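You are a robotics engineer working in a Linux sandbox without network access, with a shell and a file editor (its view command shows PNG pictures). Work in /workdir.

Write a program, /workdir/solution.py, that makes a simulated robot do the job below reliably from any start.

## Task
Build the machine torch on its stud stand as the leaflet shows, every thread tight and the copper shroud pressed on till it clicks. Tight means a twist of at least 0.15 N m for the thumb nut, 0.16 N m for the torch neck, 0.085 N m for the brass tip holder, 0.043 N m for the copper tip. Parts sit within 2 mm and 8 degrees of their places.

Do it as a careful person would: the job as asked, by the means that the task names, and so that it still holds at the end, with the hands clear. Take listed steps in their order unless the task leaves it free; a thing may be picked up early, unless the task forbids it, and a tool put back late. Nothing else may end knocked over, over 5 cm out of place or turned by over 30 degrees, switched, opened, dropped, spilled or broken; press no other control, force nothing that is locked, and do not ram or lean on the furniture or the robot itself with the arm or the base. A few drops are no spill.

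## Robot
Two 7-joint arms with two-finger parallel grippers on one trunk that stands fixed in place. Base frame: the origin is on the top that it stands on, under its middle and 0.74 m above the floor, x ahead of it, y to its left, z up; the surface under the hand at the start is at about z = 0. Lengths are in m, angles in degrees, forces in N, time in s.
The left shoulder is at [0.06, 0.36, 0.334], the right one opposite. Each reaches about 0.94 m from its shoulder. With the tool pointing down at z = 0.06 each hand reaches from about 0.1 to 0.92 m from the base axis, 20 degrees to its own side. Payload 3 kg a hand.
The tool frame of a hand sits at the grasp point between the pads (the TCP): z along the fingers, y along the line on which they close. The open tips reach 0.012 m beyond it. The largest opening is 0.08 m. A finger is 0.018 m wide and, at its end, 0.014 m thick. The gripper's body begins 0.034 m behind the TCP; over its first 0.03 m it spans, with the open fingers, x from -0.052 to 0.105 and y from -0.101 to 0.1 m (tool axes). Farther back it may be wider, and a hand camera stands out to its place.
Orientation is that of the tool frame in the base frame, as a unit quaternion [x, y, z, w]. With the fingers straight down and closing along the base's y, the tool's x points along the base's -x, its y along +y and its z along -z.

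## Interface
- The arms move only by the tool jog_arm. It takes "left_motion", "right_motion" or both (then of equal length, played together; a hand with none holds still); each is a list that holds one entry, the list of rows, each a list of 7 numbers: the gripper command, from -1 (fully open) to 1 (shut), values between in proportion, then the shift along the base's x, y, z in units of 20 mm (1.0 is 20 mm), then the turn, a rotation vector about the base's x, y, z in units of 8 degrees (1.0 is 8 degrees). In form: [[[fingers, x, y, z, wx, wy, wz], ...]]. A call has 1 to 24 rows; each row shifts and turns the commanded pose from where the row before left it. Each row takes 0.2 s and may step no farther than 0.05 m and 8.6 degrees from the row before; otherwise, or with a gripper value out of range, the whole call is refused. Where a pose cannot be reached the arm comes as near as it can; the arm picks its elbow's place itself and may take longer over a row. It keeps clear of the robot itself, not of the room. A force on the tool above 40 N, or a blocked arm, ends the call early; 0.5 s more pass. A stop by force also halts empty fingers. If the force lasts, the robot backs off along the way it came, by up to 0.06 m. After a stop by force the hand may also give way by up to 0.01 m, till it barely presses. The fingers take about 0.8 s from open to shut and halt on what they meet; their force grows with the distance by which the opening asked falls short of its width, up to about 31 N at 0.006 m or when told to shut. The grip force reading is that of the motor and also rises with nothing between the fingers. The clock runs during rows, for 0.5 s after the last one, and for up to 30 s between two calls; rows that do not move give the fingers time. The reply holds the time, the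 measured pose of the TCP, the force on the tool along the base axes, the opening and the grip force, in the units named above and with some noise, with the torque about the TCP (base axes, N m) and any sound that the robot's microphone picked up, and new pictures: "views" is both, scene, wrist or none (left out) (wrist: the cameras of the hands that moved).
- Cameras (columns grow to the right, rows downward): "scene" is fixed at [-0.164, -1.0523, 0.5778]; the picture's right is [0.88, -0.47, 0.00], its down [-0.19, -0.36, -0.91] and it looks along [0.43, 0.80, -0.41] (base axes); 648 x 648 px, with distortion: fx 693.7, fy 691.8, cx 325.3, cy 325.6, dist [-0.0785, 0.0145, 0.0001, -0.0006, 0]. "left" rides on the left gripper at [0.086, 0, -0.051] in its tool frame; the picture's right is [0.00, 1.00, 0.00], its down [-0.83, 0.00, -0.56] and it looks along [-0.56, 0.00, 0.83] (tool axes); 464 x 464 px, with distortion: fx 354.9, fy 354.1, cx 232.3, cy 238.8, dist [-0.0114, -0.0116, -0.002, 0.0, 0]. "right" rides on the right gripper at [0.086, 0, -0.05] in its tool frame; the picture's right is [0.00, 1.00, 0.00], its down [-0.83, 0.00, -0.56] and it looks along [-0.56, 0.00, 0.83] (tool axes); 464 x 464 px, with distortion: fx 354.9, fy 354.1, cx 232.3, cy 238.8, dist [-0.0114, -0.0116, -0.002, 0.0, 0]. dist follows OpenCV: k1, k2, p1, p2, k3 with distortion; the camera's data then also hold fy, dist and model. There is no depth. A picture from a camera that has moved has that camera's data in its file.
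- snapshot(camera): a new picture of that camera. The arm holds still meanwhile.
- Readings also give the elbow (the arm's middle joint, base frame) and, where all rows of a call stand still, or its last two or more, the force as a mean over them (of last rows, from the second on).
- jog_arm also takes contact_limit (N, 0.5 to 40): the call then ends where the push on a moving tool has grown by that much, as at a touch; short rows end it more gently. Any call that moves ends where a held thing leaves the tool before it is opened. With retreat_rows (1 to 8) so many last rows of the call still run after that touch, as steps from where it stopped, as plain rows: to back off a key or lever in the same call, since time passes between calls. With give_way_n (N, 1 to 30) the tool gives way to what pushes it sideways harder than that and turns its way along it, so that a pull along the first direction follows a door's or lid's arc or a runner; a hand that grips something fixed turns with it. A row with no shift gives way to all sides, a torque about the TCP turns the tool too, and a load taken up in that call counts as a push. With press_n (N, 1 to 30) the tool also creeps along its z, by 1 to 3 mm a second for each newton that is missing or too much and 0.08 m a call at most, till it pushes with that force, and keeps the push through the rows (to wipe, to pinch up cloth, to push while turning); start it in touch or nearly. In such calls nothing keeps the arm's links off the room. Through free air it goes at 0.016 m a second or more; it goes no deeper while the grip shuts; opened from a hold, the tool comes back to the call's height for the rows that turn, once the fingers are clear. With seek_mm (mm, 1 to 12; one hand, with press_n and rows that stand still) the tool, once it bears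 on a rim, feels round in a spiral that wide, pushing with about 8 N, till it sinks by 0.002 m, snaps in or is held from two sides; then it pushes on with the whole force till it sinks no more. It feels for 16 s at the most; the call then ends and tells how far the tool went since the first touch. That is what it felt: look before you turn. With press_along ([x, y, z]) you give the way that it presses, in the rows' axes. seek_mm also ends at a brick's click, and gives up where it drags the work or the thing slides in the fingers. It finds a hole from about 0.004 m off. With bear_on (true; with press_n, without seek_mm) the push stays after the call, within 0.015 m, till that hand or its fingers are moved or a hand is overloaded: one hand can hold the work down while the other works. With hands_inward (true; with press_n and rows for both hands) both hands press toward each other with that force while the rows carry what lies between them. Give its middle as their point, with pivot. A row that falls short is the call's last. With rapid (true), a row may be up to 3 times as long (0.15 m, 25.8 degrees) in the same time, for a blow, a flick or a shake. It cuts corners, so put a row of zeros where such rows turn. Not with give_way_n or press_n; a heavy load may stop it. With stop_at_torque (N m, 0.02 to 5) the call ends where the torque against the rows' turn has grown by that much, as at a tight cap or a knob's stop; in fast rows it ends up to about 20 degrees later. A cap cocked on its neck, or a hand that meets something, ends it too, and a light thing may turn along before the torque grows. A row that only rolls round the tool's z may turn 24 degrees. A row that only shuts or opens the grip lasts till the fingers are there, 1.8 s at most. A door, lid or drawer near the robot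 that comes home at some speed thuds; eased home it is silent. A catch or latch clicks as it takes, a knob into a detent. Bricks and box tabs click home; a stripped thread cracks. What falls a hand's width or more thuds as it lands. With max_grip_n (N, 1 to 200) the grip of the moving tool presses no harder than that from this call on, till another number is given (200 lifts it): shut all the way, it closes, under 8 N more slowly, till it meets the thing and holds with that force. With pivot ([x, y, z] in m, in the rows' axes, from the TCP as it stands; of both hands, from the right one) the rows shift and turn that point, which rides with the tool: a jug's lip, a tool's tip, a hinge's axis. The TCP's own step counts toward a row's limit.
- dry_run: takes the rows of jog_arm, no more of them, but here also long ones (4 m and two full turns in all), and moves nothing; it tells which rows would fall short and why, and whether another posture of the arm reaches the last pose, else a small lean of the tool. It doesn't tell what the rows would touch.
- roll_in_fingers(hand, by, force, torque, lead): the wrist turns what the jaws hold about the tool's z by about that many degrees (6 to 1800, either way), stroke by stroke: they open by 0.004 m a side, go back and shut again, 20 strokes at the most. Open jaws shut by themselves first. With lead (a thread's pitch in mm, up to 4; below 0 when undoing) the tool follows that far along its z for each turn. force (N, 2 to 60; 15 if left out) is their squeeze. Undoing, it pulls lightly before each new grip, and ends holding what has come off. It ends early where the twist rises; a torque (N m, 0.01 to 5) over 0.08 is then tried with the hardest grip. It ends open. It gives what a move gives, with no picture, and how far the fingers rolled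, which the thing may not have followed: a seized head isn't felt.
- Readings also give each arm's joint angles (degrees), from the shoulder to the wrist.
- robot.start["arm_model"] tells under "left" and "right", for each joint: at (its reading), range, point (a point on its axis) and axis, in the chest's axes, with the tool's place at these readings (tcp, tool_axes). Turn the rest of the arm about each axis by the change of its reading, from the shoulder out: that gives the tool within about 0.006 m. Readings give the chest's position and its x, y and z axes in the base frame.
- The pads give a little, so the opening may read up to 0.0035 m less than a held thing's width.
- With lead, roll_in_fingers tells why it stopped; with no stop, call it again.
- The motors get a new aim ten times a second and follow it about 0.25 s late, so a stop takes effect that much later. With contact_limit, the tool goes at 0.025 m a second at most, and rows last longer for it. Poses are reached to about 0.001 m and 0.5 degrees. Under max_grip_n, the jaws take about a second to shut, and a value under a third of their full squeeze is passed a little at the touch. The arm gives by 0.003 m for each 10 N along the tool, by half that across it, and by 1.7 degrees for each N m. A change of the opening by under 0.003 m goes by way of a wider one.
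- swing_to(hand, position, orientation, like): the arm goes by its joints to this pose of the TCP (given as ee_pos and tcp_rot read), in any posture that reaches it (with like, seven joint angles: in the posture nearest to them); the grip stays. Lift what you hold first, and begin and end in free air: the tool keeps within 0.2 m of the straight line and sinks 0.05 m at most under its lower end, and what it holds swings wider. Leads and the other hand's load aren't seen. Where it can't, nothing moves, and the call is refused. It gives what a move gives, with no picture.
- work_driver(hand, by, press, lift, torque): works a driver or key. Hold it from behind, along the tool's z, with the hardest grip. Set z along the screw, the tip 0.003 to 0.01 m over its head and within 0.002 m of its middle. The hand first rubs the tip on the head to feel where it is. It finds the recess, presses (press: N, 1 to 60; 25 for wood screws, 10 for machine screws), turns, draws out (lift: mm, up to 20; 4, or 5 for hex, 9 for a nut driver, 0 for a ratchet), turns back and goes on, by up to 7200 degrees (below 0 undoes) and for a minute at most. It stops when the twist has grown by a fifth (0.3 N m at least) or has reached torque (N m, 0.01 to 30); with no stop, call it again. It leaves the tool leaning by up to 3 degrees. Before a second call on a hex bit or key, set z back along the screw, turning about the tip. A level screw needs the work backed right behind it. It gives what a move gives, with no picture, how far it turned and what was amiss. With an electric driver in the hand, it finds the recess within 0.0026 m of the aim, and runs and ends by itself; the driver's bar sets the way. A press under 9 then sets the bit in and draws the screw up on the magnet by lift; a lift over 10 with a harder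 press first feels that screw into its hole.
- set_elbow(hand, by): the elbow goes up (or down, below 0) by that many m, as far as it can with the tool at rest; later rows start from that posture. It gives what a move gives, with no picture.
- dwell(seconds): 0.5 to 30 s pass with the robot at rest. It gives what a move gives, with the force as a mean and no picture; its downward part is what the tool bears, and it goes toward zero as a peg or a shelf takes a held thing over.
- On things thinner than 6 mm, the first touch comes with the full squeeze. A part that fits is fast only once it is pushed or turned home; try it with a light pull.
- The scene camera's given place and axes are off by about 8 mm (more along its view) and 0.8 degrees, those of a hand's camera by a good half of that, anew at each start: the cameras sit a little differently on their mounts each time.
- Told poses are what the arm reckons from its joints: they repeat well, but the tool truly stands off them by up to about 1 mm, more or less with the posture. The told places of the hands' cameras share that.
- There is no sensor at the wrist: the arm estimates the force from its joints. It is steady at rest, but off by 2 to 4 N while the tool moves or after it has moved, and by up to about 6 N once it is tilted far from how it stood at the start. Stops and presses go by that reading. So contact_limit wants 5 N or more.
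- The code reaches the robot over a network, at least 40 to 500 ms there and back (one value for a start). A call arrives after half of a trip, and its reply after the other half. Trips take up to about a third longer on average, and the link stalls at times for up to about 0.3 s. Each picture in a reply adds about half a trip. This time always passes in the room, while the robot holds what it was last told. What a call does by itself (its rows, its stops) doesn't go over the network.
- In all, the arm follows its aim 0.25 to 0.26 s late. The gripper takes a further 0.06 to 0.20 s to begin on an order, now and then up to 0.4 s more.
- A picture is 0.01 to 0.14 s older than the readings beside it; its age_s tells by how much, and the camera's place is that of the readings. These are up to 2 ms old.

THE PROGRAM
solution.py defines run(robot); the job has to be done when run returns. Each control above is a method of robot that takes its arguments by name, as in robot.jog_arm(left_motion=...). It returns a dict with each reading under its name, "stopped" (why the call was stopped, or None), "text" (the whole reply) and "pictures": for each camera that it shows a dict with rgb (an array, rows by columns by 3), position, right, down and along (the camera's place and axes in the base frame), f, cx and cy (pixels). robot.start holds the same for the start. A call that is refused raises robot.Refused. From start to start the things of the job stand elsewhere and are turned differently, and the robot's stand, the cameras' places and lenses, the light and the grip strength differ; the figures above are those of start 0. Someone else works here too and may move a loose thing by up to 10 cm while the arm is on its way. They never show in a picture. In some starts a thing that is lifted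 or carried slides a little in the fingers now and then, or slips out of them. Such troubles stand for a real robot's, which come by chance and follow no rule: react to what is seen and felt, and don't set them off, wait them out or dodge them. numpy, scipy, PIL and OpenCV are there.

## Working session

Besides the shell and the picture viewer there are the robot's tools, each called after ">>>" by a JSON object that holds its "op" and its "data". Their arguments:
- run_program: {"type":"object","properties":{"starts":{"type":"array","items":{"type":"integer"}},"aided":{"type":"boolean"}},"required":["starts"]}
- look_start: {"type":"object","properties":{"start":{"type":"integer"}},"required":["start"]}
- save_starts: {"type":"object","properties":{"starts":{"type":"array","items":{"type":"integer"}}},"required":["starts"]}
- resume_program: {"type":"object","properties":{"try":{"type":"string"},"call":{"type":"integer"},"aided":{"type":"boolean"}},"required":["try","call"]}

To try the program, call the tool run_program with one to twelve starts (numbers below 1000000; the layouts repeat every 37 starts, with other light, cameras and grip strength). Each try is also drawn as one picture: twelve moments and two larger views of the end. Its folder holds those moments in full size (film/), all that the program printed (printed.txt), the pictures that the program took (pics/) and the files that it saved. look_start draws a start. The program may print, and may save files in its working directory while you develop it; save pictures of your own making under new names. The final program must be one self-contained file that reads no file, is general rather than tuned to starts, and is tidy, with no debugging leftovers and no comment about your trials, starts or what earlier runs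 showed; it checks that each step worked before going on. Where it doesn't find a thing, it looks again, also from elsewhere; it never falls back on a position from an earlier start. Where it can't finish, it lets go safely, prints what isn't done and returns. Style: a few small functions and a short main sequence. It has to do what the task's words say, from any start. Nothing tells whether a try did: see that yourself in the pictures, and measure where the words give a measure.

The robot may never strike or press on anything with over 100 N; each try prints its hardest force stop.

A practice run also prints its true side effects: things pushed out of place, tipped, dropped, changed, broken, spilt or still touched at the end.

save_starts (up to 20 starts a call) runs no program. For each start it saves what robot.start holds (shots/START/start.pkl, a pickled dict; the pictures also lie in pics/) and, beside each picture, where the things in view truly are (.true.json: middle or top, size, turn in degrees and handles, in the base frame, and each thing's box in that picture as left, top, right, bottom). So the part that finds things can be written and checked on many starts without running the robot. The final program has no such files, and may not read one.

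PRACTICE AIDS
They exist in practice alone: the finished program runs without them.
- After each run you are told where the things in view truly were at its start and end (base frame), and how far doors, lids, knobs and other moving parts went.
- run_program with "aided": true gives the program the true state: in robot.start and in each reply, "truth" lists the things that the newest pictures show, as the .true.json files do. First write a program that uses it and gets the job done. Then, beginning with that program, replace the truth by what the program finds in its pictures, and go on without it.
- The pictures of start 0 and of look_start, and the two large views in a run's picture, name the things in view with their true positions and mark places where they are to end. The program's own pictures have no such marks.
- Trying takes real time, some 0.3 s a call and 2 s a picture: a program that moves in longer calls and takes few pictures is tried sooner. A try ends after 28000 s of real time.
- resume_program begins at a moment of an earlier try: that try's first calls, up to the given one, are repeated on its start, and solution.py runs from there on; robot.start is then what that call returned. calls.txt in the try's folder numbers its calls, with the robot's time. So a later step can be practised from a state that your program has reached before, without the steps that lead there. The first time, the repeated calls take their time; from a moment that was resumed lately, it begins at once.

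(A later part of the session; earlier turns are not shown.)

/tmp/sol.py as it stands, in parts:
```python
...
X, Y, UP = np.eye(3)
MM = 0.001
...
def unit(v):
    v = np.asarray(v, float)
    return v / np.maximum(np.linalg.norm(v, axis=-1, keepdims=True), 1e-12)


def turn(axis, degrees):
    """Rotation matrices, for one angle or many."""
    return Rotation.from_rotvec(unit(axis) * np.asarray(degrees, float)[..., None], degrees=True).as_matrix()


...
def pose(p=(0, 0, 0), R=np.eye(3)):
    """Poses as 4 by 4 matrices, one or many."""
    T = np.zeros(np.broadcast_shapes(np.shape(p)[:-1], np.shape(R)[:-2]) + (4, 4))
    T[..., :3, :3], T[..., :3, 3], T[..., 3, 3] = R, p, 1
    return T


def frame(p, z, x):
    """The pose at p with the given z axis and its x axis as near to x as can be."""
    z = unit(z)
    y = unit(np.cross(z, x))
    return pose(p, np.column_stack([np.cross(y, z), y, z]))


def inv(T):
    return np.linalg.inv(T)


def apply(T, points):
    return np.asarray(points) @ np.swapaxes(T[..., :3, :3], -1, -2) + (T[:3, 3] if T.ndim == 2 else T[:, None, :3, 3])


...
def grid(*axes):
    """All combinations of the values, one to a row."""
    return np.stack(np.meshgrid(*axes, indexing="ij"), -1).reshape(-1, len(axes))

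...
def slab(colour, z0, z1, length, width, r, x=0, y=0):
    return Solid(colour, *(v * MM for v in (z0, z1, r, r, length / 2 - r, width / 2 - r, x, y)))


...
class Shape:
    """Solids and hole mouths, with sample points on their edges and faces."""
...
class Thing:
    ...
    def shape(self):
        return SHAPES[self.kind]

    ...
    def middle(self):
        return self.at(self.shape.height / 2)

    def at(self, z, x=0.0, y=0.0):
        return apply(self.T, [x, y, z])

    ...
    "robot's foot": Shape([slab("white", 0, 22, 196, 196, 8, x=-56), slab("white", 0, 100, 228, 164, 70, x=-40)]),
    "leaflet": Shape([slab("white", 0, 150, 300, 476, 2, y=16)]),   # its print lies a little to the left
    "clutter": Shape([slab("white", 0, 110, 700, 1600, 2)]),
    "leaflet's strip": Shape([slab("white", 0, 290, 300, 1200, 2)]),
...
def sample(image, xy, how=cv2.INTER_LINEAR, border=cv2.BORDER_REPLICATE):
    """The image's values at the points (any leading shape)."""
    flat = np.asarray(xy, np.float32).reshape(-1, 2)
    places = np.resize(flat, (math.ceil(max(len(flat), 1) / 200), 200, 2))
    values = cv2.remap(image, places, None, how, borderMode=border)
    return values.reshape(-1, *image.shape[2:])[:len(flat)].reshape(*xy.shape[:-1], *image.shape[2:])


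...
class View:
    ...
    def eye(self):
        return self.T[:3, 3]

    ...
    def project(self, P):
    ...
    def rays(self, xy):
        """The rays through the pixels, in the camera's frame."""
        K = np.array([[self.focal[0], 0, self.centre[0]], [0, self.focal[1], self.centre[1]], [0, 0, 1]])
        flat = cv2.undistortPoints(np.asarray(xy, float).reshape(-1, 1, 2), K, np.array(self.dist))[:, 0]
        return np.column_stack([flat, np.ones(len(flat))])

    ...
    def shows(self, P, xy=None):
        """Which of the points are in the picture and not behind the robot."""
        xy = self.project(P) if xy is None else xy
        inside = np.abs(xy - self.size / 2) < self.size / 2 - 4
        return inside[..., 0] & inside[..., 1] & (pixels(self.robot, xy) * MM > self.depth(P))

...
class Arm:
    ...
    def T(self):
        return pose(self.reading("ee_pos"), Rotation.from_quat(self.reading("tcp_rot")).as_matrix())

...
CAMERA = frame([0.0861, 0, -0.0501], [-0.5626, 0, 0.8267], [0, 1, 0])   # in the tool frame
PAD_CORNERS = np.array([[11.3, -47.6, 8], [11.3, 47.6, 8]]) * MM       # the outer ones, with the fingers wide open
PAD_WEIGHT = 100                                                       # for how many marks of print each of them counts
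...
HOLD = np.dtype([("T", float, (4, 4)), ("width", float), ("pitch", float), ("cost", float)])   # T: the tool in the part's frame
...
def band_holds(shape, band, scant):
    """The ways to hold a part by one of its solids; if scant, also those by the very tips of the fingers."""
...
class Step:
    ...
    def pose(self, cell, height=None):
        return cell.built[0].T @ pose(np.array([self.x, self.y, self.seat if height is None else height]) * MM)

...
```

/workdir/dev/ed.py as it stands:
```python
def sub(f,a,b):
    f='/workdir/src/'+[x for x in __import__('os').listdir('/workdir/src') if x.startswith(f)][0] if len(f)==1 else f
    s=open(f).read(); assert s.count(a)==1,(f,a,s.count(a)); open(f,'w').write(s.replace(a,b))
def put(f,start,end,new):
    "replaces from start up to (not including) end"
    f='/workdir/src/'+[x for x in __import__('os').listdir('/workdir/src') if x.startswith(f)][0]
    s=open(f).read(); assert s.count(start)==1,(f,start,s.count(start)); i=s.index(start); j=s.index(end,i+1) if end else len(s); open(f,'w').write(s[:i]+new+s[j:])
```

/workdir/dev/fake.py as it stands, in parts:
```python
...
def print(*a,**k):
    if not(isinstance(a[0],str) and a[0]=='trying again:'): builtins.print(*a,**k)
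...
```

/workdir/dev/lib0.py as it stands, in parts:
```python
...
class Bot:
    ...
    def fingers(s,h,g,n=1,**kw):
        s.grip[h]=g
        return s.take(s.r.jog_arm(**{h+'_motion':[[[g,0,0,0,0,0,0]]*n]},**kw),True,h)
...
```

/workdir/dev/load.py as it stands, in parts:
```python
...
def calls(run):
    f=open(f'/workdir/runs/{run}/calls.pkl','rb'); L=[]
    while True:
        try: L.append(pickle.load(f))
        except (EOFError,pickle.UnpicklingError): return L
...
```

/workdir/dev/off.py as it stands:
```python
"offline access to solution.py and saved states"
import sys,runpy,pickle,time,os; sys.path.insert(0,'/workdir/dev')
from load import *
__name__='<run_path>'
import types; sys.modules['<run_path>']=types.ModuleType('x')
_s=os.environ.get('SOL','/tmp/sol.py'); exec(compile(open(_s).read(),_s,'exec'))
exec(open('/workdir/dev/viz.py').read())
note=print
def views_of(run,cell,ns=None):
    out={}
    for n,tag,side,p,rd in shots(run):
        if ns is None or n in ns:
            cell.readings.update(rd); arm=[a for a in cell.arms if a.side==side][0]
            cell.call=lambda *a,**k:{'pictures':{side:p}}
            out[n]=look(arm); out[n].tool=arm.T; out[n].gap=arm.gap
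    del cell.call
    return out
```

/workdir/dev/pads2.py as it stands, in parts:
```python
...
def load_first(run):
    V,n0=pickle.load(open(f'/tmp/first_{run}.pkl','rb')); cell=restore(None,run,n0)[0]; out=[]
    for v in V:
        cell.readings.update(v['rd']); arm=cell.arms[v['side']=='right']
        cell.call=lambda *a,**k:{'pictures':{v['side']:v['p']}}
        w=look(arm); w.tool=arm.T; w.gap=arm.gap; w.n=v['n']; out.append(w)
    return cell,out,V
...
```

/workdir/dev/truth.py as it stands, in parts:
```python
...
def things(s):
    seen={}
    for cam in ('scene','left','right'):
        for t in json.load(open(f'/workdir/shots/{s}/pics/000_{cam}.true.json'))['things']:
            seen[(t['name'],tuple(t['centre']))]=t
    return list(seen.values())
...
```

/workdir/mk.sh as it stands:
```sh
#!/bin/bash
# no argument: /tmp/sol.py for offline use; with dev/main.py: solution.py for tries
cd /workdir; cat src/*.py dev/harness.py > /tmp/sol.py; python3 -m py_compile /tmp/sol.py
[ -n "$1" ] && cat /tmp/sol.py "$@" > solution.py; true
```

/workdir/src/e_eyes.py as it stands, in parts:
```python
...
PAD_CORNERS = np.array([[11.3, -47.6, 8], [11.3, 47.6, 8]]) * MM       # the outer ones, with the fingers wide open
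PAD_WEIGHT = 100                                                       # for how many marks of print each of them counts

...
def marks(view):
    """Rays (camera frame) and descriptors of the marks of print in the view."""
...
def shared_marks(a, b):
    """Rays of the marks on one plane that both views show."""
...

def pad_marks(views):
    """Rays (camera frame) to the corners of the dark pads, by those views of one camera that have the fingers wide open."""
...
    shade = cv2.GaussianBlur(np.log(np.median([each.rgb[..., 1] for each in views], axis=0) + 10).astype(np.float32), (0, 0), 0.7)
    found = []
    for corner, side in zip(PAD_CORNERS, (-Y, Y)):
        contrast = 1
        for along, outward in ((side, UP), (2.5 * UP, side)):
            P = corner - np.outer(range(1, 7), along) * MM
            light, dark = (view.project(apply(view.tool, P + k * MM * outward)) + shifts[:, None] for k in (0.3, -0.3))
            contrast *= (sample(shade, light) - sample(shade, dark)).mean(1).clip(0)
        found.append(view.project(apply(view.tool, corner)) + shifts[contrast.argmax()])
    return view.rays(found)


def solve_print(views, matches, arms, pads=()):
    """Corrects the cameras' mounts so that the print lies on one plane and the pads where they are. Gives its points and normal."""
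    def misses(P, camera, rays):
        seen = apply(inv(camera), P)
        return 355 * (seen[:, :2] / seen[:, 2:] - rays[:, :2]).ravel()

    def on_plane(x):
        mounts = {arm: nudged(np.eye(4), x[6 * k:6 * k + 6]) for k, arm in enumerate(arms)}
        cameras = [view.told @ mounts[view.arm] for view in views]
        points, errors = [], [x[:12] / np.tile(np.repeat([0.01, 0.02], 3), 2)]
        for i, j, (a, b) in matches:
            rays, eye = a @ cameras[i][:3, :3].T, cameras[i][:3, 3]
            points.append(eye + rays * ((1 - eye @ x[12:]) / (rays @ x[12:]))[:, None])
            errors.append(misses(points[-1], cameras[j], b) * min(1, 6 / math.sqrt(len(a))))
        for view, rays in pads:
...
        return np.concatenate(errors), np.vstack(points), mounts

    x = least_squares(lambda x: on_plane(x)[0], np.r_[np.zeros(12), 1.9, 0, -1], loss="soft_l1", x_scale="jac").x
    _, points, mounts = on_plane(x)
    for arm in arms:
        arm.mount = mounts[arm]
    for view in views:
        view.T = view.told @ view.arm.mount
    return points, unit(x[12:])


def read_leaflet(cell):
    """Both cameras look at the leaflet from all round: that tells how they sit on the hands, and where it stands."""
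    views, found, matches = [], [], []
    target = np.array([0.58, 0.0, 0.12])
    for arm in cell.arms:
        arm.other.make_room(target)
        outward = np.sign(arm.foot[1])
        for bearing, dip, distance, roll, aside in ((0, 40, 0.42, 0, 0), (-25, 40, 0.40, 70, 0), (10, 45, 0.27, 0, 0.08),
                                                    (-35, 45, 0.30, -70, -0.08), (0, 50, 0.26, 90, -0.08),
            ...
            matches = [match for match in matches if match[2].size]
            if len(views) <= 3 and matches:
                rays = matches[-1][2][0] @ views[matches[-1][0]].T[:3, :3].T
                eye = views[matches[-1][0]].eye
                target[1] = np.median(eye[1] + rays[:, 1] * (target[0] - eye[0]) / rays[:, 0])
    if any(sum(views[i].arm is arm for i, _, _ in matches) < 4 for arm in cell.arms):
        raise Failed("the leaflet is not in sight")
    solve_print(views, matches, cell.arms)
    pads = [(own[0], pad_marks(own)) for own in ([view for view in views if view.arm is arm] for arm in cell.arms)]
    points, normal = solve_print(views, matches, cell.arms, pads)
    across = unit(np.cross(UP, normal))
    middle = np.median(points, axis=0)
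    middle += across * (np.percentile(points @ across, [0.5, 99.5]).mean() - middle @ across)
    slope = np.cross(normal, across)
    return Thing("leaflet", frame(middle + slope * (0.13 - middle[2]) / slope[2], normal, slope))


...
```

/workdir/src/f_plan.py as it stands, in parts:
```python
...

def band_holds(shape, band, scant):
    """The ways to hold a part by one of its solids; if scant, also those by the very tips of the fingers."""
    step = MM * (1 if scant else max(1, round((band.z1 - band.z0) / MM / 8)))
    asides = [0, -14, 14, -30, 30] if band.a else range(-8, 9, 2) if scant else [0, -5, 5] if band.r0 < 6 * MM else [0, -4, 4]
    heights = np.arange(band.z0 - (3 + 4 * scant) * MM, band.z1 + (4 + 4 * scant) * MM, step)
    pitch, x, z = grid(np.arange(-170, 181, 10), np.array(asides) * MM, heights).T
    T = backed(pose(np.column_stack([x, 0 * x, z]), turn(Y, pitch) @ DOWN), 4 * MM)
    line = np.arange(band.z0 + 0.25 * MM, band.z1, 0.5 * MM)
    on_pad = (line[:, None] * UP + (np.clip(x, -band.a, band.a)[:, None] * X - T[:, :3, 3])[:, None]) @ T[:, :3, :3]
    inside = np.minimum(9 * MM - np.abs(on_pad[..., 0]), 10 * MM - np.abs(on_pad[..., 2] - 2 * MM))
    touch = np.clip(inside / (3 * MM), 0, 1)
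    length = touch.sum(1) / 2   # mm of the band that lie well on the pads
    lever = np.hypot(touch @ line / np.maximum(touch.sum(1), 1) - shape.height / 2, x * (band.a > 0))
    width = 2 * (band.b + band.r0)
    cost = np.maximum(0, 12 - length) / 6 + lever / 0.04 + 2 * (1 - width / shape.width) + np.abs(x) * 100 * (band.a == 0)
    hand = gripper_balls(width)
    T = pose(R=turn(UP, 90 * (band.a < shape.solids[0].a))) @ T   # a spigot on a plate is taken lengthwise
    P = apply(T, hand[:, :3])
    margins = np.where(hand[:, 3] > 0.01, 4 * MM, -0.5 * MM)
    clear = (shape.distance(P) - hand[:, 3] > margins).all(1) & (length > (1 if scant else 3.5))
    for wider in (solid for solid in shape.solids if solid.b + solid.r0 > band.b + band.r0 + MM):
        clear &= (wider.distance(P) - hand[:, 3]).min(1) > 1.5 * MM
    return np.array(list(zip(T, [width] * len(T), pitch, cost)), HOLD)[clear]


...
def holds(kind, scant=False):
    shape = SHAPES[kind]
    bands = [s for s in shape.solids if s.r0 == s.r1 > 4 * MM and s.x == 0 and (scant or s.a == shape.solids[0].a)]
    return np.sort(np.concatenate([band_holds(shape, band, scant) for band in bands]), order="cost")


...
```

View /tmp/a.png

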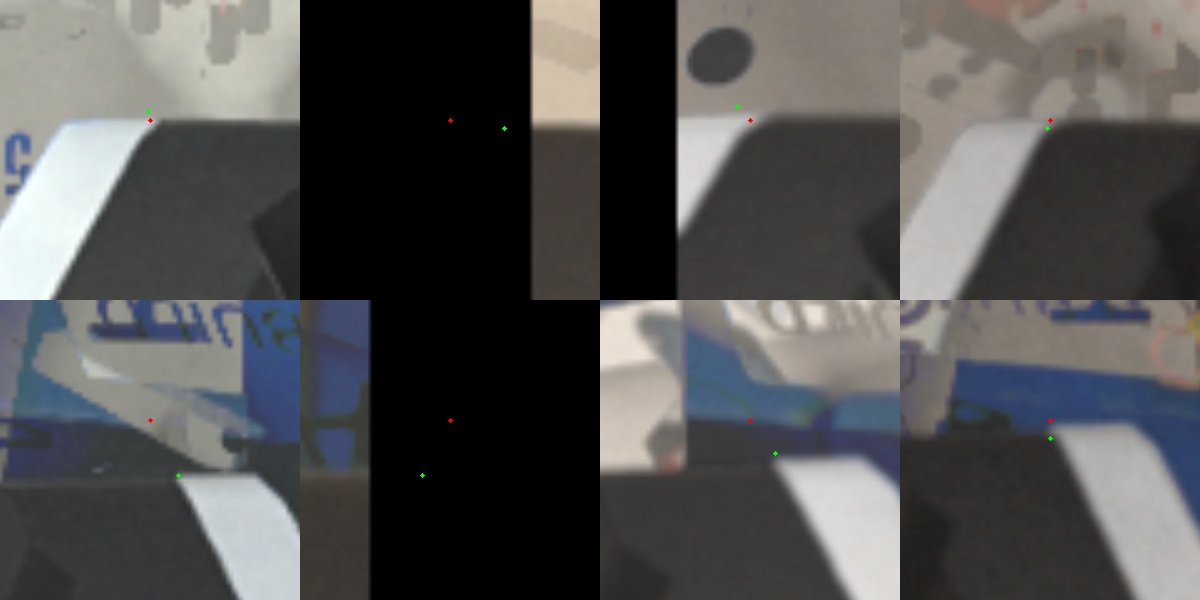

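```bash
cd /workdir && python3 - <<'E'
exec(open('dev/ed.py').read())
put('e','def pad_marks(views):','def solve_print(','''def pad_marks(views):
    """The corners of the dark pads that these views of one camera show, with the fingers wide open: (view, corner, ray)."""
    view, shifts = views[0], grid(*[np.arange(-11, 11, 0.25)] * 2)
    shade = cv2.GaussianBlur(np.log(np.sort([each.rgb[..., 1] for each in views], axis=0)[-2] + np.float32(10)), (0, 0), 0.7)
    for corner, side in zip(PAD_CORNERS, (-Y, Y)):
        contrast = 1
        for along, outward in ((side, UP), (2.5 * UP, side)):
            P = corner - np.outer(range(1, 7), along) * MM
            light, dark = (view.project(apply(view.tool, P + k * MM * outward)) + shifts[:, None] for k in (0.3, -0.3))
            contrast *= (sample(shade, light) - sample(shade, dark)).mean(1).clip(0)
        xy = view.project(apply(view.tool, corner)) + shifts[contrast.argmax()]
        note('   pad', view.arm.side, xy.round(), shifts[contrast.argmax()], round(float(contrast.max()), 3))
        if contrast.max() > 0.02 and 2 < xy[0] < view.size - 3:
            yield view, corner, view.rays(xy)


''')
sub('e','''        for view, rays in pads:
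            errors += [misses(apply(view.tool, PAD_CORNERS), view.told @ mounts[view.arm], rays)] * PAD_WEIGHT
''','''        for view, corner, ray in pads:
            errors += [misses(apply(view.tool, [corner]), view.told @ mounts[view.arm], ray)] * PAD_WEIGHT
''')
sub('e','''    pads = [(own[0], pad_marks(own)) for own in ([view for view in views if view.arm is arm] for arm in cell.arms)]
''','''    pads = [pad for arm in cell.arms for pad in pad_marks([view for view in views if view.arm is arm])]
''')
E
./mk.sh; cat > dev/pads3.py <<'E'
import os; os.environ['NORUN']='1'
exec(open('/workdir/dev/pads2.py').read())
ray=unit(PAD_CORNERS.mean(0)-CAMERA[:3,3]); perp=np.cross(ray,Y)
def apparent(own):
    if len(own)<2: return np.full(3,np.nan)
    view=own[0][0]; rays=np.vstack([p[2] for p in own])
    cam=inv(view.tool)@view.T; r=rays@cam[:3,:3].T; s=2*PAD_CORNERS[1,1]/np.linalg.norm(r[1]-r[0]); d=(cam[:3,3]+s*r.mean(0)-PAD_CORNERS.mean(0))*1000
    return np.array([d@ray,d@perp,d[1]])
res=[]; OUT={}; N=[]
note=lambda *a: N.append(a)
half=int(sys.argv[1])
for run in sorted(f[11:-4] for f in glob.glob('/tmp/first_*.pkl'))[half::2]:
    cell,views,V=load_first(run); N.clear()
    k=next(i for i in range(1,len(views)) if views[i].arm is cell.arms[1])
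    views=[v for v in views[:k+7] if v.eye[2]>0 and abs((v.eye+v.T[:3,2]*(0.58-v.eye[0])/v.T[0,2])[2]-0.12)<0.03]
    found=[marks(v) for v in views]; matches=[(i,j,shared_marks(found[i],found[j])) for i in range(len(views)) for j in range(i)]; matches=[m for m in matches if m[2].size]
    solve_print(views,matches,cell.arms); old=[a.mount for a in cell.arms]
    pads=[pad for arm in cell.arms for pad in pad_marks([view for view in views if view.arm is arm])]
    own=[[p for p in pads if p[0].arm is a] for a in cell.arms]
    before=[apparent(p) for p in own]
    points,normal=solve_print(views,matches,cell.arms,pads); after=[apparent(p) for p in own]
    OUT[run]=([a.mount for a in cell.arms],old,points,normal,len(views))
    left=[np.linalg.norm(v.project(apply(v.tool,c))-v.project(apply(v.T,r))[0]) for v,c,r in pads]
    res+=list(zip(before,after)); print(run,np.round(before,1).tolist(),np.round(after,1).tolist(),'px',np.round(left,1).tolist(),'c',[n[4] for n in N],'sh',max(np.abs(n[3]).max() for n in N),flush=True)
R=np.array(res); print(np.nanmean(R,0),np.nanstd(R,0)); pickle.dump(OUT,open(f'/tmp/mounts{half}.pkl','wb'))
E
export OMP_NUM_THREADS=1 OPENBLAS_NUM_THREADS=1; (python3 dev/pads3.py 0 > /tmp/p0.txt 2>&1 & python3 dev/pads3.py 1 > /tmp/p1.txt 2>&1; wait); cat /tmp/p0.txt /tmp/p1.txt | sed 's/_start/_/' | cut -c1-210
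```

```text
030_100 [[-0.4, -0.4, 0.4], [-0.6, -0.0, 0.0]] [[0.1, -0.0, 0.3], [-0.1, -0.0, -0.2]] px [0.2, 0.1, 0.2, 0.3] c [0.326, 0.247, 0.712, 0.417] sh 2.25
030_105 [[-0.9, 0.1, 0.4], [1.5, 0.4, 0.8]] [[-0.5, 0.0, 0.0], [0.5, -0.0, -0.1]] px [0.9, 1.2, 1.6, 0.9] c [0.411, 0.642, 0.368, 0.292] sh 6.5
030_109 [[-1.2, -0.2, 0.9], [1.2, 0.2, 0.8]] [[-0.5, -0.0, 0.3], [0.5, -0.0, -0.2]] px [0.9, 1.5, 1.4, 0.7] c [0.324, 0.357, 0.588, 0.651] sh 6.0
030_84 [[-0.4, 0.5, 0.2], [0.6, 0.5, -0.1]] [[-0.1, 0.0, 0.1], [0.3, 0.0, -0.0]] px [0.3, 0.3, 0.5, 0.6] c [0.679, 0.213, 0.374, 0.347] sh 2.25
030_87 [[0.6, 0.1, 0.1], [0.4, 0.4, 0.1]] [[0.0, 0.0, -0.1], [0.0, 0.0, -0.1]] px [0.8, 0.8, 0.1, 0.0] c [0.365, 0.592, 0.442, 0.447] sh 2.0
030_94 [[-0.2, -1.2, 0.1], [0.9, -0.5, -0.7]] [[-0.1, -0.0, 0.1], [0.2, -0.0, 0.1]] px [0.6, 0.3, 0.5, 0.7] c [0.441, 0.51, 0.255, 0.455] sh 5.25
031_112 [[-1.4, -0.9, -0.3], [2.5, 0.4, -0.8]] [[-0.6, -0.1, 0.2], [1.5, 0.0, -0.3]] px [1.7, 1.1, 1.4, 3.6] c [0.641, 0.487, 0.721, 0.493] sh 7.0
031_119 [[nan, nan, nan], [-1.3, -0.0, 0.0]] [[nan, nan, nan], [-0.3, -0.0, -0.1]] px [0.5, 0.6, 0.7] c [0.001, 0.255, 0.465, 0.577] sh 10.75
031_125 [[1.3, 0.6, 0.5], [-0.7, 0.1, -0.2]] [[0.4, -0.0, 0.1], [-0.3, 0.0, -0.1]] px [1.0, 0.6, 1.0, 0.9] c [0.408, 0.63, 0.399, 0.281] sh 4.25
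031_128 [[-0.2, -0.2, 1.0], [0.5, 0.3, 0.6]] [[-0.1, 0.0, -0.0], [0.1, 0.0, -0.0]] px [0.4, 0.5, 0.4, 0.2] c [0.419, 0.524, 0.277, 0.314] sh 4.0
031_138 [[-1.3, 0.1, 0.2], [nan, nan, nan]] [[-0.2, 0.0, 0.0], [nan, nan, nan]] px [0.4, 0.5] c [0.506, 0.446, 0.001, 0.0] sh 11.0
031_144 [[1.6, -0.6, -0.8], [1.2, 0.1, 1.4]] [[0.2, -0.0, -0.1], [-0.0, 0.0, -0.1]] px [0.4, 0.6, 0.1, 0.2] c [0.475, 0.534, 0.615, 0.582] sh 7.0
032_157 [[-1.2, -0.9, 0.5], [0.5, -0.1, 0.1]] [[-0.3, -0.1, -0.2], [0.2, -0.0, -0.1]] px [1.2, 1.2, 0.8, 0.9] c [0.426, 0.444, 0.44, 0.378] sh 5.0
032_160 [[-1.2, 0.3, -0.3], [-0.1, 1.0, 0.5]] [[-0.2, 0.0, 0.1], [0.1, 0.0, 0.1]] px [0.6, 0.4, 0.3, 0.4] c [0.491, 0.706, 0.679, 0.587] sh 4.5
032_166 [[-0.8, -0.4, -0.3], [2.7, 0.5, 0.5]] [[-0.5, -0.0, -0.3], [1.1, 0.1, 0.1]] px [1.3, 1.3, 3.3, 1.6] c [0.68, 0.84, 0.547, 0.542] sh 8.0
032_173 [[-0.7, -0.6, 0.1], [0.1, 0.3, -0.3]] [[-0.1, -0.0, -0.1], [0.1, 0.0, -0.1]] px [0.6, 0.4, 0.1, 0.3] c [0.479, 0.228, 0.543, 0.248] sh 3.0
032_178 [[-0.6, 0.8, -1.1], [-1.1, 0.7, 1.3]] [[-0.0, 0.0, 0.1], [-0.2, 0.0, -0.1]] px [0.5, 0.4, 0.3, 0.7] c [0.645, 0.477, 0.512, 0.4] sh 8.25
032_182 [[-1.9, 0.7, 0.8], [1.6, 1.1, 0.1]] [[-1.1, 0.0, 0.3], [0.5, 0.0, -0.0]] px [1.3, 3.5, 1.4, 1.4] c [0.543, 0.656, 0.263, 0.126] sh 7.25
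[[ 0.0273  0.0934  0.1936]
 [ 0.0128  0.0014 -0.0086]] [[1.1657 0.5387 0.5747]
 [0.4771 0.0273 0.1466]]
030_101 [[0.3, 0.1, -0.3], [-0.6, 0.2, 0.2]] [[0.1, -0.0, -0.1], [-0.3, 0.0, 0.0]] px [0.2, 0.3, 0.3, 0.5] c [0.202, 0.546, 0.644, 0.44] sh 1.75
030_108 [[-0.8, 0.0, 1.0], [0.0, 0.3, 0.7]] [[-0.2, 0.0, 0.1], [0.1, 0.0, -0.1]] px [0.2, 0.5, 0.6, 0.6] c [0.432, 0.498, 0.465, 0.199] sh 4.25
030_75 [[-1.8, -0.6, -1.3], [0.7, 0.6, 0.0]] [[-0.5, -0.0, -0.1], [0.4, 0.0, 0.1]] px [1.7, 0.6, 0.7, 0.8] c [0.471, 0.616, 0.581, 0.545] sh 8.5
030_85 [[-0.5, -0.5, 0.7], [-0.5, -0.3, 1.7]] [[-0.0, -0.0, -0.1], [-0.1, -0.0, -0.0]] px [0.1, 0.2, 0.4, 0.6] c [0.47, 0.391, 0.637, 0.563] sh 7.0
030_93 [[0.2, 0.3, 0.2], [-0.9, 0.8, 0.5]] [[0.2, 0.0, 0.1], [-0.4, 0.0, 0.0]] px [0.5, 0.5, 0.5, 0.7] c [0.559, 0.464, 0.424, 0.433] sh 3.5
030_95 [[0.7, 0.4, 0.2], [-0.3, 0.1, 0.8]] [[0.1, 0.0, -0.1], [-0.1, 0.0, 0.0]] px [0.6, 0.5, 0.6, 0.7] c [0.13, 0.384, 0.42, 0.373] sh 3.5
031_115 [[1.0, -1.3, 0.6], [-0.7, -0.5, 0.8]] [[0.3, -0.0, -0.1], [-0.4, 0.0, -0.0]] px [1.2, 0.7, 0.6, 1.3] c [0.355, 0.373, 0.555, 0.491] sh 7.25
031_121 [[0.3, -0.1, -0.4], [0.9, -0.2, -0.4]] [[-0.1, 0.0, 0.3], [0.2, 0.0, -0.1]] px [0.2, 0.1, 0.4, 0.5] c [0.662, 0.259, 0.483, 0.276] sh 3.75
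031_127 [[-0.6, -0.4, -0.1], [nan, nan, nan]] [[-0.1, -0.0, 0.1], [nan, nan, nan]] px [0.3, 0.2, 0.3] c [0.554, 0.542, 0.553, 0.0] sh 4.75
031_134 [[-0.4, -0.3, 0.9], [0.5, -0.5, -0.1]] [[-0.1, -0.0, 0.3], [0.1, -0.0, -0.0]] px [0.6, 0.7, 0.3, 0.3] c [0.622, 0.504, 0.176, 0.154] sh 3.0
031_140 [[-0.6, 0.1, -0.2], [1.2, 0.3, -0.2]] [[-0.4, 0.0, 0.0], [0.4, 0.0, -0.2]] px [0.7, 0.7, 0.7, 0.8] c [0.545, 0.659, 0.62, 0.503] sh 2.25
031_145 [[-0.8, 0.3, 1.0], [-0.2, 0.1, 1.4]] [[-0.2, 0.0, -0.2], [0.1, -0.0, -0.1]] px [0.2, 0.5, 0.4, 0.1] c [0.424, 0.37, 0.57, 0.592] sh 6.0
032_158 [[0.2, 0.1, 0.8], [-0.7, 0.3, 0.4]] [[0.2, 0.0, -0.1], [-0.3, 0.0, -0.3]] px [0.5, 0.2, 0.3, 0.6] c [0.49, 0.376, 0.606, 0.569] sh 3.75
032_163 [[-0.6, -0.0, -0.6], [-0.2, 0.1, -0.5]] [[-0.1, -0.0, -0.1], [0.1, -0.0, -0.1]] px [0.4, 0.3, 0.5, 0.6] c [0.712, 0.516, 0.439, 0.438] sh 3.0
032_170 [[-1.9, -0.3, 1.5], [0.3, 0.2, -1.4]] [[-0.6, -0.0, 0.4], [0.4, -0.0, 0.2]] px [0.7, 1.7, 0.5, 1.2] c [0.596, 0.591, 0.489, 0.424] sh 7.75
032_175 [[0.1, -0.2, 0.3], [-0.2, 1.0, -0.1]] [[0.1, -0.0, -0.1], [-0.1, 0.1, -0.0]] px [0.4, 0.3, 0.3, 0.6] c [0.463, 0.48, 0.399, 0.374] sh 4.25
032_180 [[-0.9, -0.3, -0.6], [1.8, 0.7, -0.1]] [[-0.5, -0.0, -0.1], [0.7, 0.0, -0.3]] px [1.1, 0.8, 1.1, 1.3] c [0.534, 0.482, 0.455, 0.483] sh 3.5
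032_184 [[0.2, -0.1, -0.5], [0.4, 0.9, 0.4]] [[0.1, -0.0, 0.0], [-0.0, 0.0, 0.1]] px [0.7, 0.8, 0.1, 0.3] c [0.624, 0.651, 0.393, 0.227] sh 4.0
[[-0.1115  0.0289  0.2042]
 [-0.0372  0.0045 -0.0189]] [[0.769  0.4658 0.7127]
 [0.283  0.0163 0.1517]]
```

```bash
cd /workdir && python3 - <<'E'
exec(open('dev/ed.py').read())
sub('e','contrast.max() > 0.02','contrast.max() > 0.05')
sub('e','PAD_WEIGHT = 100 ','PAD_WEIGHT = 200 ')
sub('f','''def band_holds(shape, band, scant):
    """The ways to hold a part by one of its solids; if scant, also those by the very tips of the fingers."""''','''def band_holds(shape, band, yaw, scant):
    """The ways to hold a part by one of its solids, that far round from a flat; if scant, also by the very fingertips."""''')
sub('f','''    width = 2 * (band.b + band.r0)
''','''    width = 2 * (band.b + band.r0) / math.cos(math.radians(yaw))
''')
sub('f','''    T = pose(R=turn(UP, 90 * (band.a < shape.solids[0].a))) @ T ''','''    T = pose(R=turn(UP, yaw + 90 * (band.a < shape.solids[0].a))) @ T ''')
sub('f','pitch, cost)), HOLD)[clear]','pitch, cost + yaw / 12)), HOLD)[clear]')
sub('f','''    return np.sort(np.concatenate([band_holds(shape, band, scant) for band in bands]), order="cost")''','''    options = [band_holds(shape, band, yaw, scant) for band in bands for yaw in (0, 30)[:1 + band.hexagon]]
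    return np.sort(np.concatenate(options), order="cost")''')
E
./mk.sh; cat /tmp/t.py | head -30; cat dev/why.py; cat > /tmp/l1.py <<'E'
import os; os.environ['NORUN']='1'
exec(open('/workdir/dev/pads2.py').read())
run='032_start158'
cell,views,V=load_first(run); L=cell.things[0]; print(L.kind,L.T,len(views))
ims=[]
for v in views[:14]:
    im=v.rgb[...,::-1].copy()
    for y in (-222,254):
        xy=v.project(np.array([L.at(0,x*MM,y*MM) for x in (-150,150)])).astype(int); cv2.line(im,tuple(xy[0].tolist()),tuple(xy[1].tolist()),(0,0,255),1)
    ims.append(cv2.resize(im,(340,340),interpolation=cv2.INTER_AREA))
ims.append(ims[0]*0)
cv2.imwrite('/tmp/a.png',np.vstack([np.hstack(ims[i:i+5]) for i in (0,5,10)]))
E
python3 /tmp/l1.py
```

```text
import sys; sys.argv=['x']
exec(open('/workdir/dev/why.py').read())
def state(run,n):
    old=restore(None,run,n)[0]; old.robot=FakeRobot(old); return old
def show(cell,t):
    t0=time.process_time(); P=pushes(cell,t); print('pushes',len(P),np.round(P[:4],2).tolist(),round(time.process_time()-t0,1))
    p=plan_shove(cell,t); print(p and (p[0].side,p[1].round(),p[2][:3,3].round(3),p[2][:3,2].round(2),p[2][:3,0].round(2),p[3].round(3)),round(time.process_time()-t0,1))
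    if p:
        u=replace(t,T=shifted(t.T,p[3]-RAKE_GAP*unit(p[3]))); cell.things=[u if o is t else o for o in cell.things]; print(' then pick',plan_pick(cell,u,None,[u]) is not None)
for sgn in (1,-1):
    cell=state('031_start145',1039)
    neck=[t for t in cell.things if t.kind=='torch neck'][0]
    ax=sgn*heading(-91); neck.T=frame(np.array([0.4604,-0.2265,0.0138])-ax*0.042,ax,UP)
    show(cell,neck)
print([ (t.kind,np.round(t.middle,3).tolist(),np.round(t.box,3).tolist()) for t in cell.things if t.kind in('leaflet',)])
cell=state('031_start121',1218); tip=[t for t in cell.things if t.kind=='copper tip'][0]; show(cell,tip)
cell=state('031_start121',94); tip=[t for t in cell.things if t.kind=='copper tip'][0]; show(cell,tip)
cell=state('031_start138',95); t=min(cell.loose,key=lambda t:np.linalg.norm(t.middle-[.149,.278,0])); show(cell,t)
import os; os.environ['NORUN']='1'
exec(open('/workdir/dev/fake.py').read())
def topmap(cell,px=0.0022):
    xs,ys=np.arange(0.62,-0.06,-px),np.arange(0.66,-0.66,-px); im=np.full((len(xs),len(ys),3),200,'uint8')
    C={'blue':(150,90,40),'red':(0,0,220),'copper':(40,90,190),'brass':(40,170,190),'yellow':(0,230,255),'steel':(150,140,140),'white':(255,255,255),'black':(30,30,30)}
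    L=[(apply(t.T,s.corners),s) for t in cell.things for s in t.shape.solids]
    for P,s in sorted(L,key=lambda a:a[0][:,2].max()):
        xy=np.column_stack([(0.66-P[:,1])/px,(0.62-P[:,0])/px]).round().astype(np.int32); h=cv2.convexHull(xy)
        cv2.fillConvexPoly(im,h,C[s.colour]); cv2.polylines(im,[h],True,(0,0,0),1)
    return im
def advance(cell,n):
    "pretend the first n steps are done"
    for step in STEPS[:n]:
        t=max([t for t in cell.loose if t.kind==step.kind],key=lambda t:t.score); t.T=step.pose(cell); cell.built.append(t)
def why(cell,thing,seats):
    kind=thing.kind; poses=thing.T@symmetries(kind); skip=[thing]
    print(kind,(thing.middle*1000).round(),'tilt',round(angle(thing.axis,UP)),'r',[round(np.linalg.norm((thing.middle-a.foot)[:2]),3) for a in cell.arms],'bottom',round(thing.box[0][2]*1000,1))
    o=holds(kind)[(tilt_of(poses[:,None]@holds(kind)['T'])<50).any(0)]
    d=placing_holds(cell,kind,o,seats,skip) if seats is not None else o
    print(' options',len(o),'direct',len(d),np.unique(d['pitch']),'takers',len(taking_holds(cell,kind,seats,skip)) if seats is not None else '')
    for name,oo in (('direct',d),('any',o)):
        tools=(poses[:,None]@oo['T']).reshape(-1,4,4); ok=(tilt_of(tools)<=50)&(apply(tools,[[-0.009,0,0.012],[0.009,0,0.012]])[...,2].min(1)>=0)
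        tools=tools[ok]
        if not len(tools): print('  ',name,'none'); continue
        room=np.isfinite(hand_room(cell,tools,opening_for(kind),skip)); tools=tools[room]
        s=f'  {name}: tilt ok {ok.sum()} room {room.sum()}'
        tools=tools[::1+len(tools)//600]
        for a in cell.arms:
            if len(tools):
                i,Q=a.chain.postures(tools); w=a.ways_in(tools,backed(tools,STANDOFF),opening_for(kind))[0]
                g=a.robot_gap(Q,opening_for(kind),a.other.rest(thing.middle)).max()*1000 if len(Q) else 0
                s+=f' | {a.side} ik {len(set(i))} gap {g:.0f} ways {len(set(w))}'
        print(s)
leaflet [[ 0.4993  0.0567  0.8646  0.6006]
 [ 0.0284 -0.9984  0.0491 -0.1255]
 [ 0.866   0.     -0.5001  0.13  ]
 [ 0.      0.      0.      1.    ]] 32
```

View /tmp/a.png

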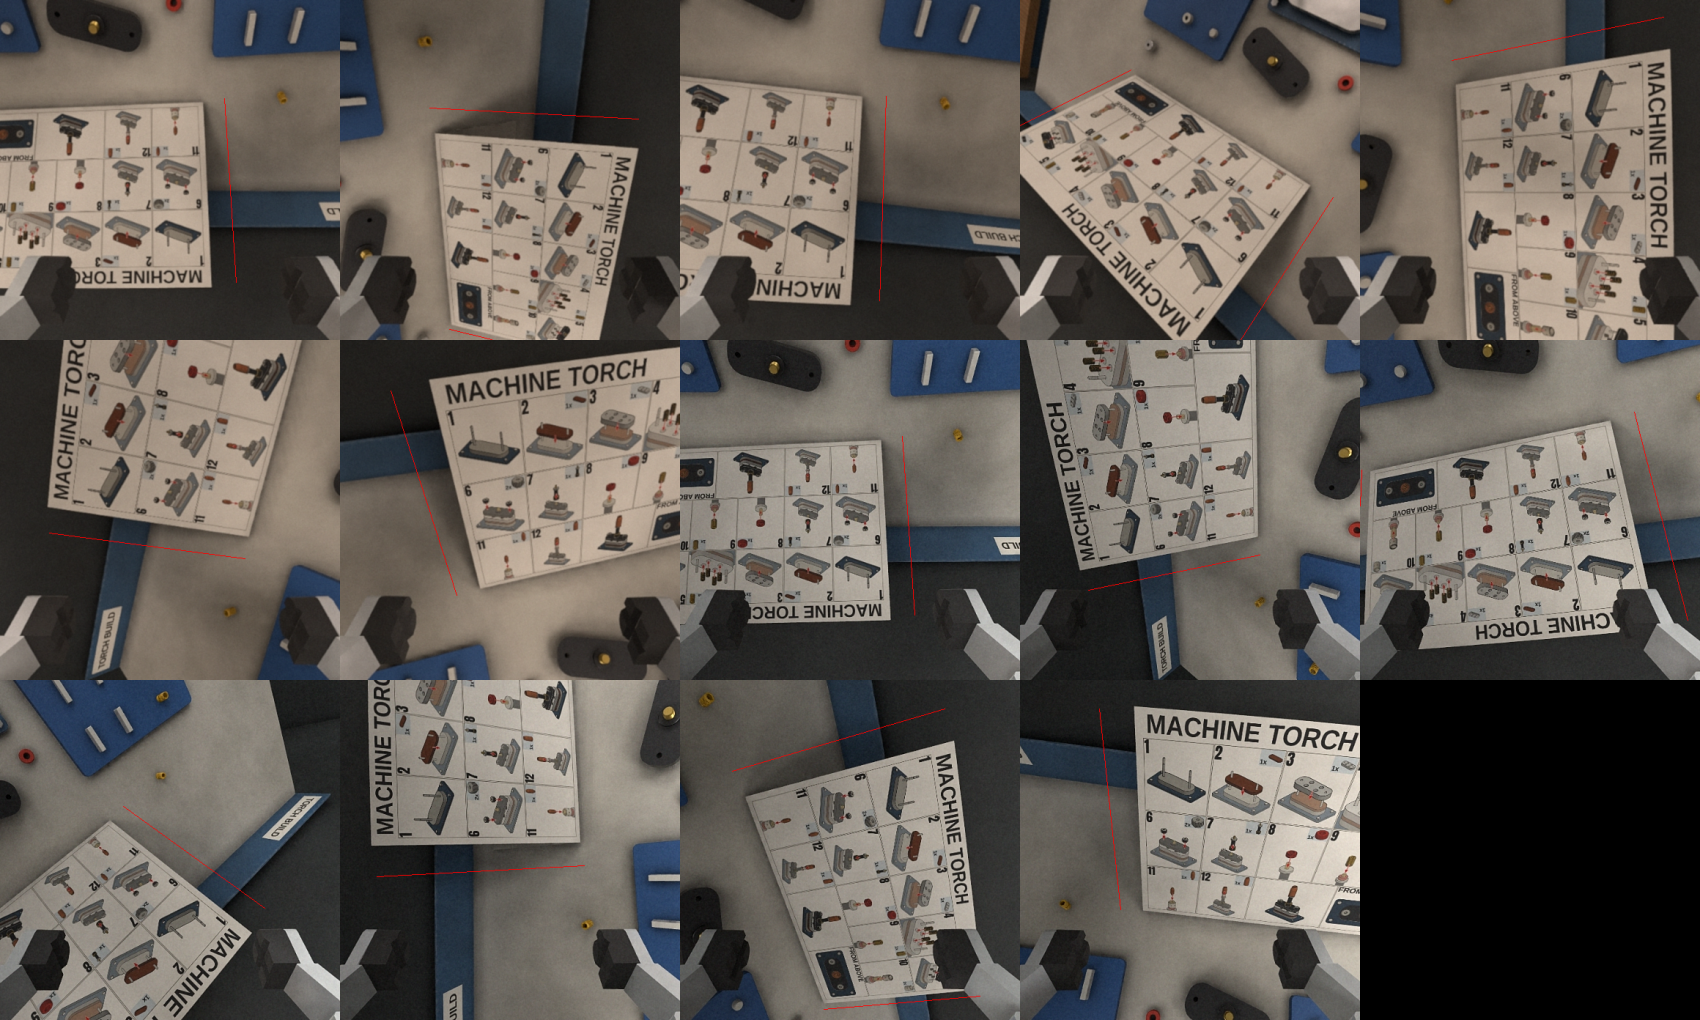

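```bash
cd /workdir && python3 - <<'E'
exec(open('dev/ed.py').read())
sub('b','''    "leaflet": Shape([slab("white", 0, 150, 300, 476, 2, y=16)]),   # its print lies a little to the left
''','''    "leaflet": Shape([slab("white", 0, 150, 300, 426, 2)]),
''')
sub('e','''def read_leaflet(cell):''','''def centred(leaflet, views):
    """The leaflet moved along its width till its sides lie where the views pass from the light sheet to darker ground."""
    shifts = np.arange(-20, 45) * MM
    steps = grid(np.linspace(0, 0.13, 14), shifts, [0]).reshape(14, -1, 3)
    contrast = 0
    for view in views:
        shade = np.log(view.rgb[..., 1] + np.float32(10))
        for side in (-Y, Y):
            light, dark = (apply(leaflet.T, steps + (0.21 + k * MM) * side) for k in (-1.5, 1.5))
            contrast += (view.shows(dark) * (sample(shade, view.project(light)) - sample(shade, view.project(dark)))).sum(0)
    note('   centred', shifts[contrast.argmax()], np.sort(contrast)[[-1, -8]].round())
    return Thing("leaflet", leaflet.T @ pose(shifts[contrast.argmax()] * Y))


def read_leaflet(cell):''')
sub('e','''    return Thing("leaflet", frame(middle + slope * (0.13 - middle[2]) / slope[2], normal, slope))''','''    return centred(Thing("leaflet", frame(middle + slope * (0.13 - middle[2]) / slope[2], normal, slope)), views)''')
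E
./mk.sh; cat > /tmp/l2.py <<'E'
import os; os.environ['NORUN']='1'
exec(open('/workdir/dev/pads2.py').read())
N=[]; note=lambda *a: N.append(a)
for run in sorted(f[11:-4] for f in glob.glob('/tmp/first_*.pkl')):
    cell,views,V=load_first(run); L=cell.things[0]
    k=next(i for i in range(1,len(views)) if views[i].arm is cell.arms[1]); views=views[:k+7]
    C=centred(L,views)
    tr=[t for c in calls(run)[:3] for t in c[2].get('truth',[]) if 'leaflet' in t['name']]
    d=(np.array(tr[0]['centre'])-C.at(0))@C.T[:3,:3]*1000 if tr else None
    print(run,N[-1][1:],d.round(1) if tr else '',np.round(tr[0]['size'],3) if tr else '',flush=True)
E
sed -n 1,30p dev/load.py; timeout 500 python3 /tmp/l2.py
```

```text
import pickle,re,numpy as np
def calls(run):
    f=open(f'/workdir/runs/{run}/calls.pkl','rb'); L=[]
    while True:
        try: L.append(pickle.load(f))
        except (EOFError,pickle.UnpicklingError): return L
def shots(run):
    "snapshots: (call number, tag line, side, picture, readings)"
    L=calls(run); tags={}; tag=''
    for l in open(f'/workdir/runs/{run}/log.txt'):
        m=re.match(r'#(\d+) ',l)
        if m: tags[int(m.group(1))]=tag
        elif not l.startswith('#'): tag=l.strip()
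    rd={}; out=[]
    for n,c in enumerate(L):
        name,kw,r=c[:3]
        if len(c)>3: n=c[3]
        if isinstance(r,str): continue
        rd={**rd,**r}
        if name=='snapshot': out.append((n,tags.get(n,''),kw['camera'],r['pictures'][kw['camera']],rd))
    return out
030_start100 (np.float64(0.02), array([230.,  27.], dtype=float32)) [13.8  0.1 17.9] [0.42  0.193 0.265]
030_start101 (np.float64(0.015), array([141.,  22.], dtype=float32)) [16.7 -0.8 23. ] [0.42  0.193 0.265]
030_start105 (np.float64(0.006), array([171.,  17.], dtype=float32)) [14.2  0.1 18.7] [0.42  0.193 0.265]
030_start108 (np.float64(0.009000000000000001), array([190.,  29.], dtype=float32)) [17.  -0.8 23.5] [0.42  0.193 0.265]
030_start109 (np.float64(0.02), array([176.,  21.], dtype=float32)) [15.3  0.7 20.6] [0.42  0.193 0.265]
030_start75 (np.float64(0.009000000000000001), array([99., 25.], dtype=float32)) [18.6 -3.6 26.3] [0.42  0.193 0.265]
030_start84 (np.float64(0.027), array([241.,  23.], dtype=float32)) [14.5 -0.  19.2] [0.42  0.193 0.265]
030_start85 (np.float64(0.035), array([236.,   5.], dtype=float32)) [13.8  1.2 17.9] [0.42  0.193 0.265]
030_start87 (np.float64(0.008), array([198.,  21.], dtype=float32)) [16.2  0.2 22. ] [0.42  0.193 0.265]
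030_start93 (np.float64(0.02), array([210.,  26.], dtype=float32)) [13.8  0.9 17.8] [0.42  0.193 0.265]
030_start94 (np.float64(0.006), array([149.,  14.], dtype=float32)) [14.4  0.5 18.9] [0.42  0.193 0.265]
030_start95 (np.float64(0.004), array([123.,  12.], dtype=float32)) [15.3  0.1 20.4] [0.42  0.193 0.265]
031_start112 (np.float64(0.01), array([116.,  22.], dtype=float32)) [18.1 -2.8 25.6] [0.42  0.193 0.265]
031_start115 (np.float64(0.023), array([220.,  19.], dtype=float32)) [13.5  1.3 17.4] [0.42  0.193 0.265]
031_start119 (np.float64(0.026000000000000002), array([242.,  21.], dtype=float32)) [14.9 -0.6 19.8] [0.42  0.193 0.265]
031_start121 (np.float64(0.024), array([233.,  18.], dtype=float32)) [13.4  0.9 17.2] [0.42  0.193 0.265]
031_start125 (np.float64(0.009000000000000001), array([203.,  22.], dtype=float32)) [16.  -0.1 21.6] [0.42  0.193 0.265]
031_start127 (np.float64(0.014), array([237.,  26.], dtype=float32)) [14.2  1.4 18.6] [0.42  0.193 0.265]
031_start128 (np.float64(0.01), array([109.,  35.], dtype=float32)) [17.5 -1.5 24.3] [0.42  0.193 0.265]
031_start134 (np.float64(-0.001), array([148.,  10.], dtype=float32)) [14.7 -0.3 19.4] [0.42  0.193 0.265]
031_start138 (np.float64(0.012), array([140.,  14.], dtype=float32)) [16.3 -0.4 22.3] [0.42  0.193 0.265]
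031_start140 (np.float64(0.007), array([199.,  23.], dtype=float32)) [13.4 -0.4 17.2] [0.42  0.193 0.265]
031_start144 (np.float64(0.003), array([211.,  11.], dtype=float32)) [13.9 -0.8 18.1] [0.42  0.193 0.265]
031_start145 (np.float64(0.011), array([190.,  18.], dtype=float32)) [16.7 -0.8 22.9] [0.42  0.193 0.265]
032_start157 (np.float64(0.041), array([232.,   1.], dtype=float32)) [13.3  1.8 17. ] [0.42  0.193 0.265]
032_start158 (np.float64(0.026000000000000002), array([271.,  21.], dtype=float32)) [14.5  1.9 19.2] [0.42  0.193 0.265]
032_start160 (np.float64(0.009000000000000001), array([218.,  23.], dtype=float32)) [15.7 -1.2 21.3] [0.42  0.193 0.265]
032_start163 (np.float64(0.028), array([232.,  27.], dtype=float32)) [13.4  1.  17.3] [0.42  0.193 0.265]
032_start166 (np.float64(0.005), array([159.,  17.], dtype=float32)) [13.1  0.2 17. ] [0.42  0.193 0.265]
032_start170 (np.float64(0.007), array([159.,  27.], dtype=float32)) [14.   1.5 18.2] [0.42  0.193 0.265]
032_start173 (np.float64(0.023), array([147.,  20.], dtype=float32)) [16.6 -0.5 22.8] [0.42  0.193 0.265]
032_start175 (np.float64(0.015), array([134.,  19.], dtype=float32)) [16.6  0.1 22.8] [0.42  0.193 0.265]
032_start178 (np.float64(0.006), array([158.,  24.], dtype=float32)) [14.5  1.1 19.1] [0.42  0.193 0.265]
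032_start180 (np.float64(0.016), array([244.,  19.], dtype=float32)) [15.3  0.4 20.5] [0.42  0.193 0.265]
032_start182 (np.float64(0.011), array([168.,  28.], dtype=float32)) [18.7 -2.3 26.5] [0.42  0.193 0.265]
032_start184 (np.float64(0.009000000000000001), array([181.,  31.], dtype=float32)) [17.5 -2.8 24.2] [0.42  0.193 0.265]
```

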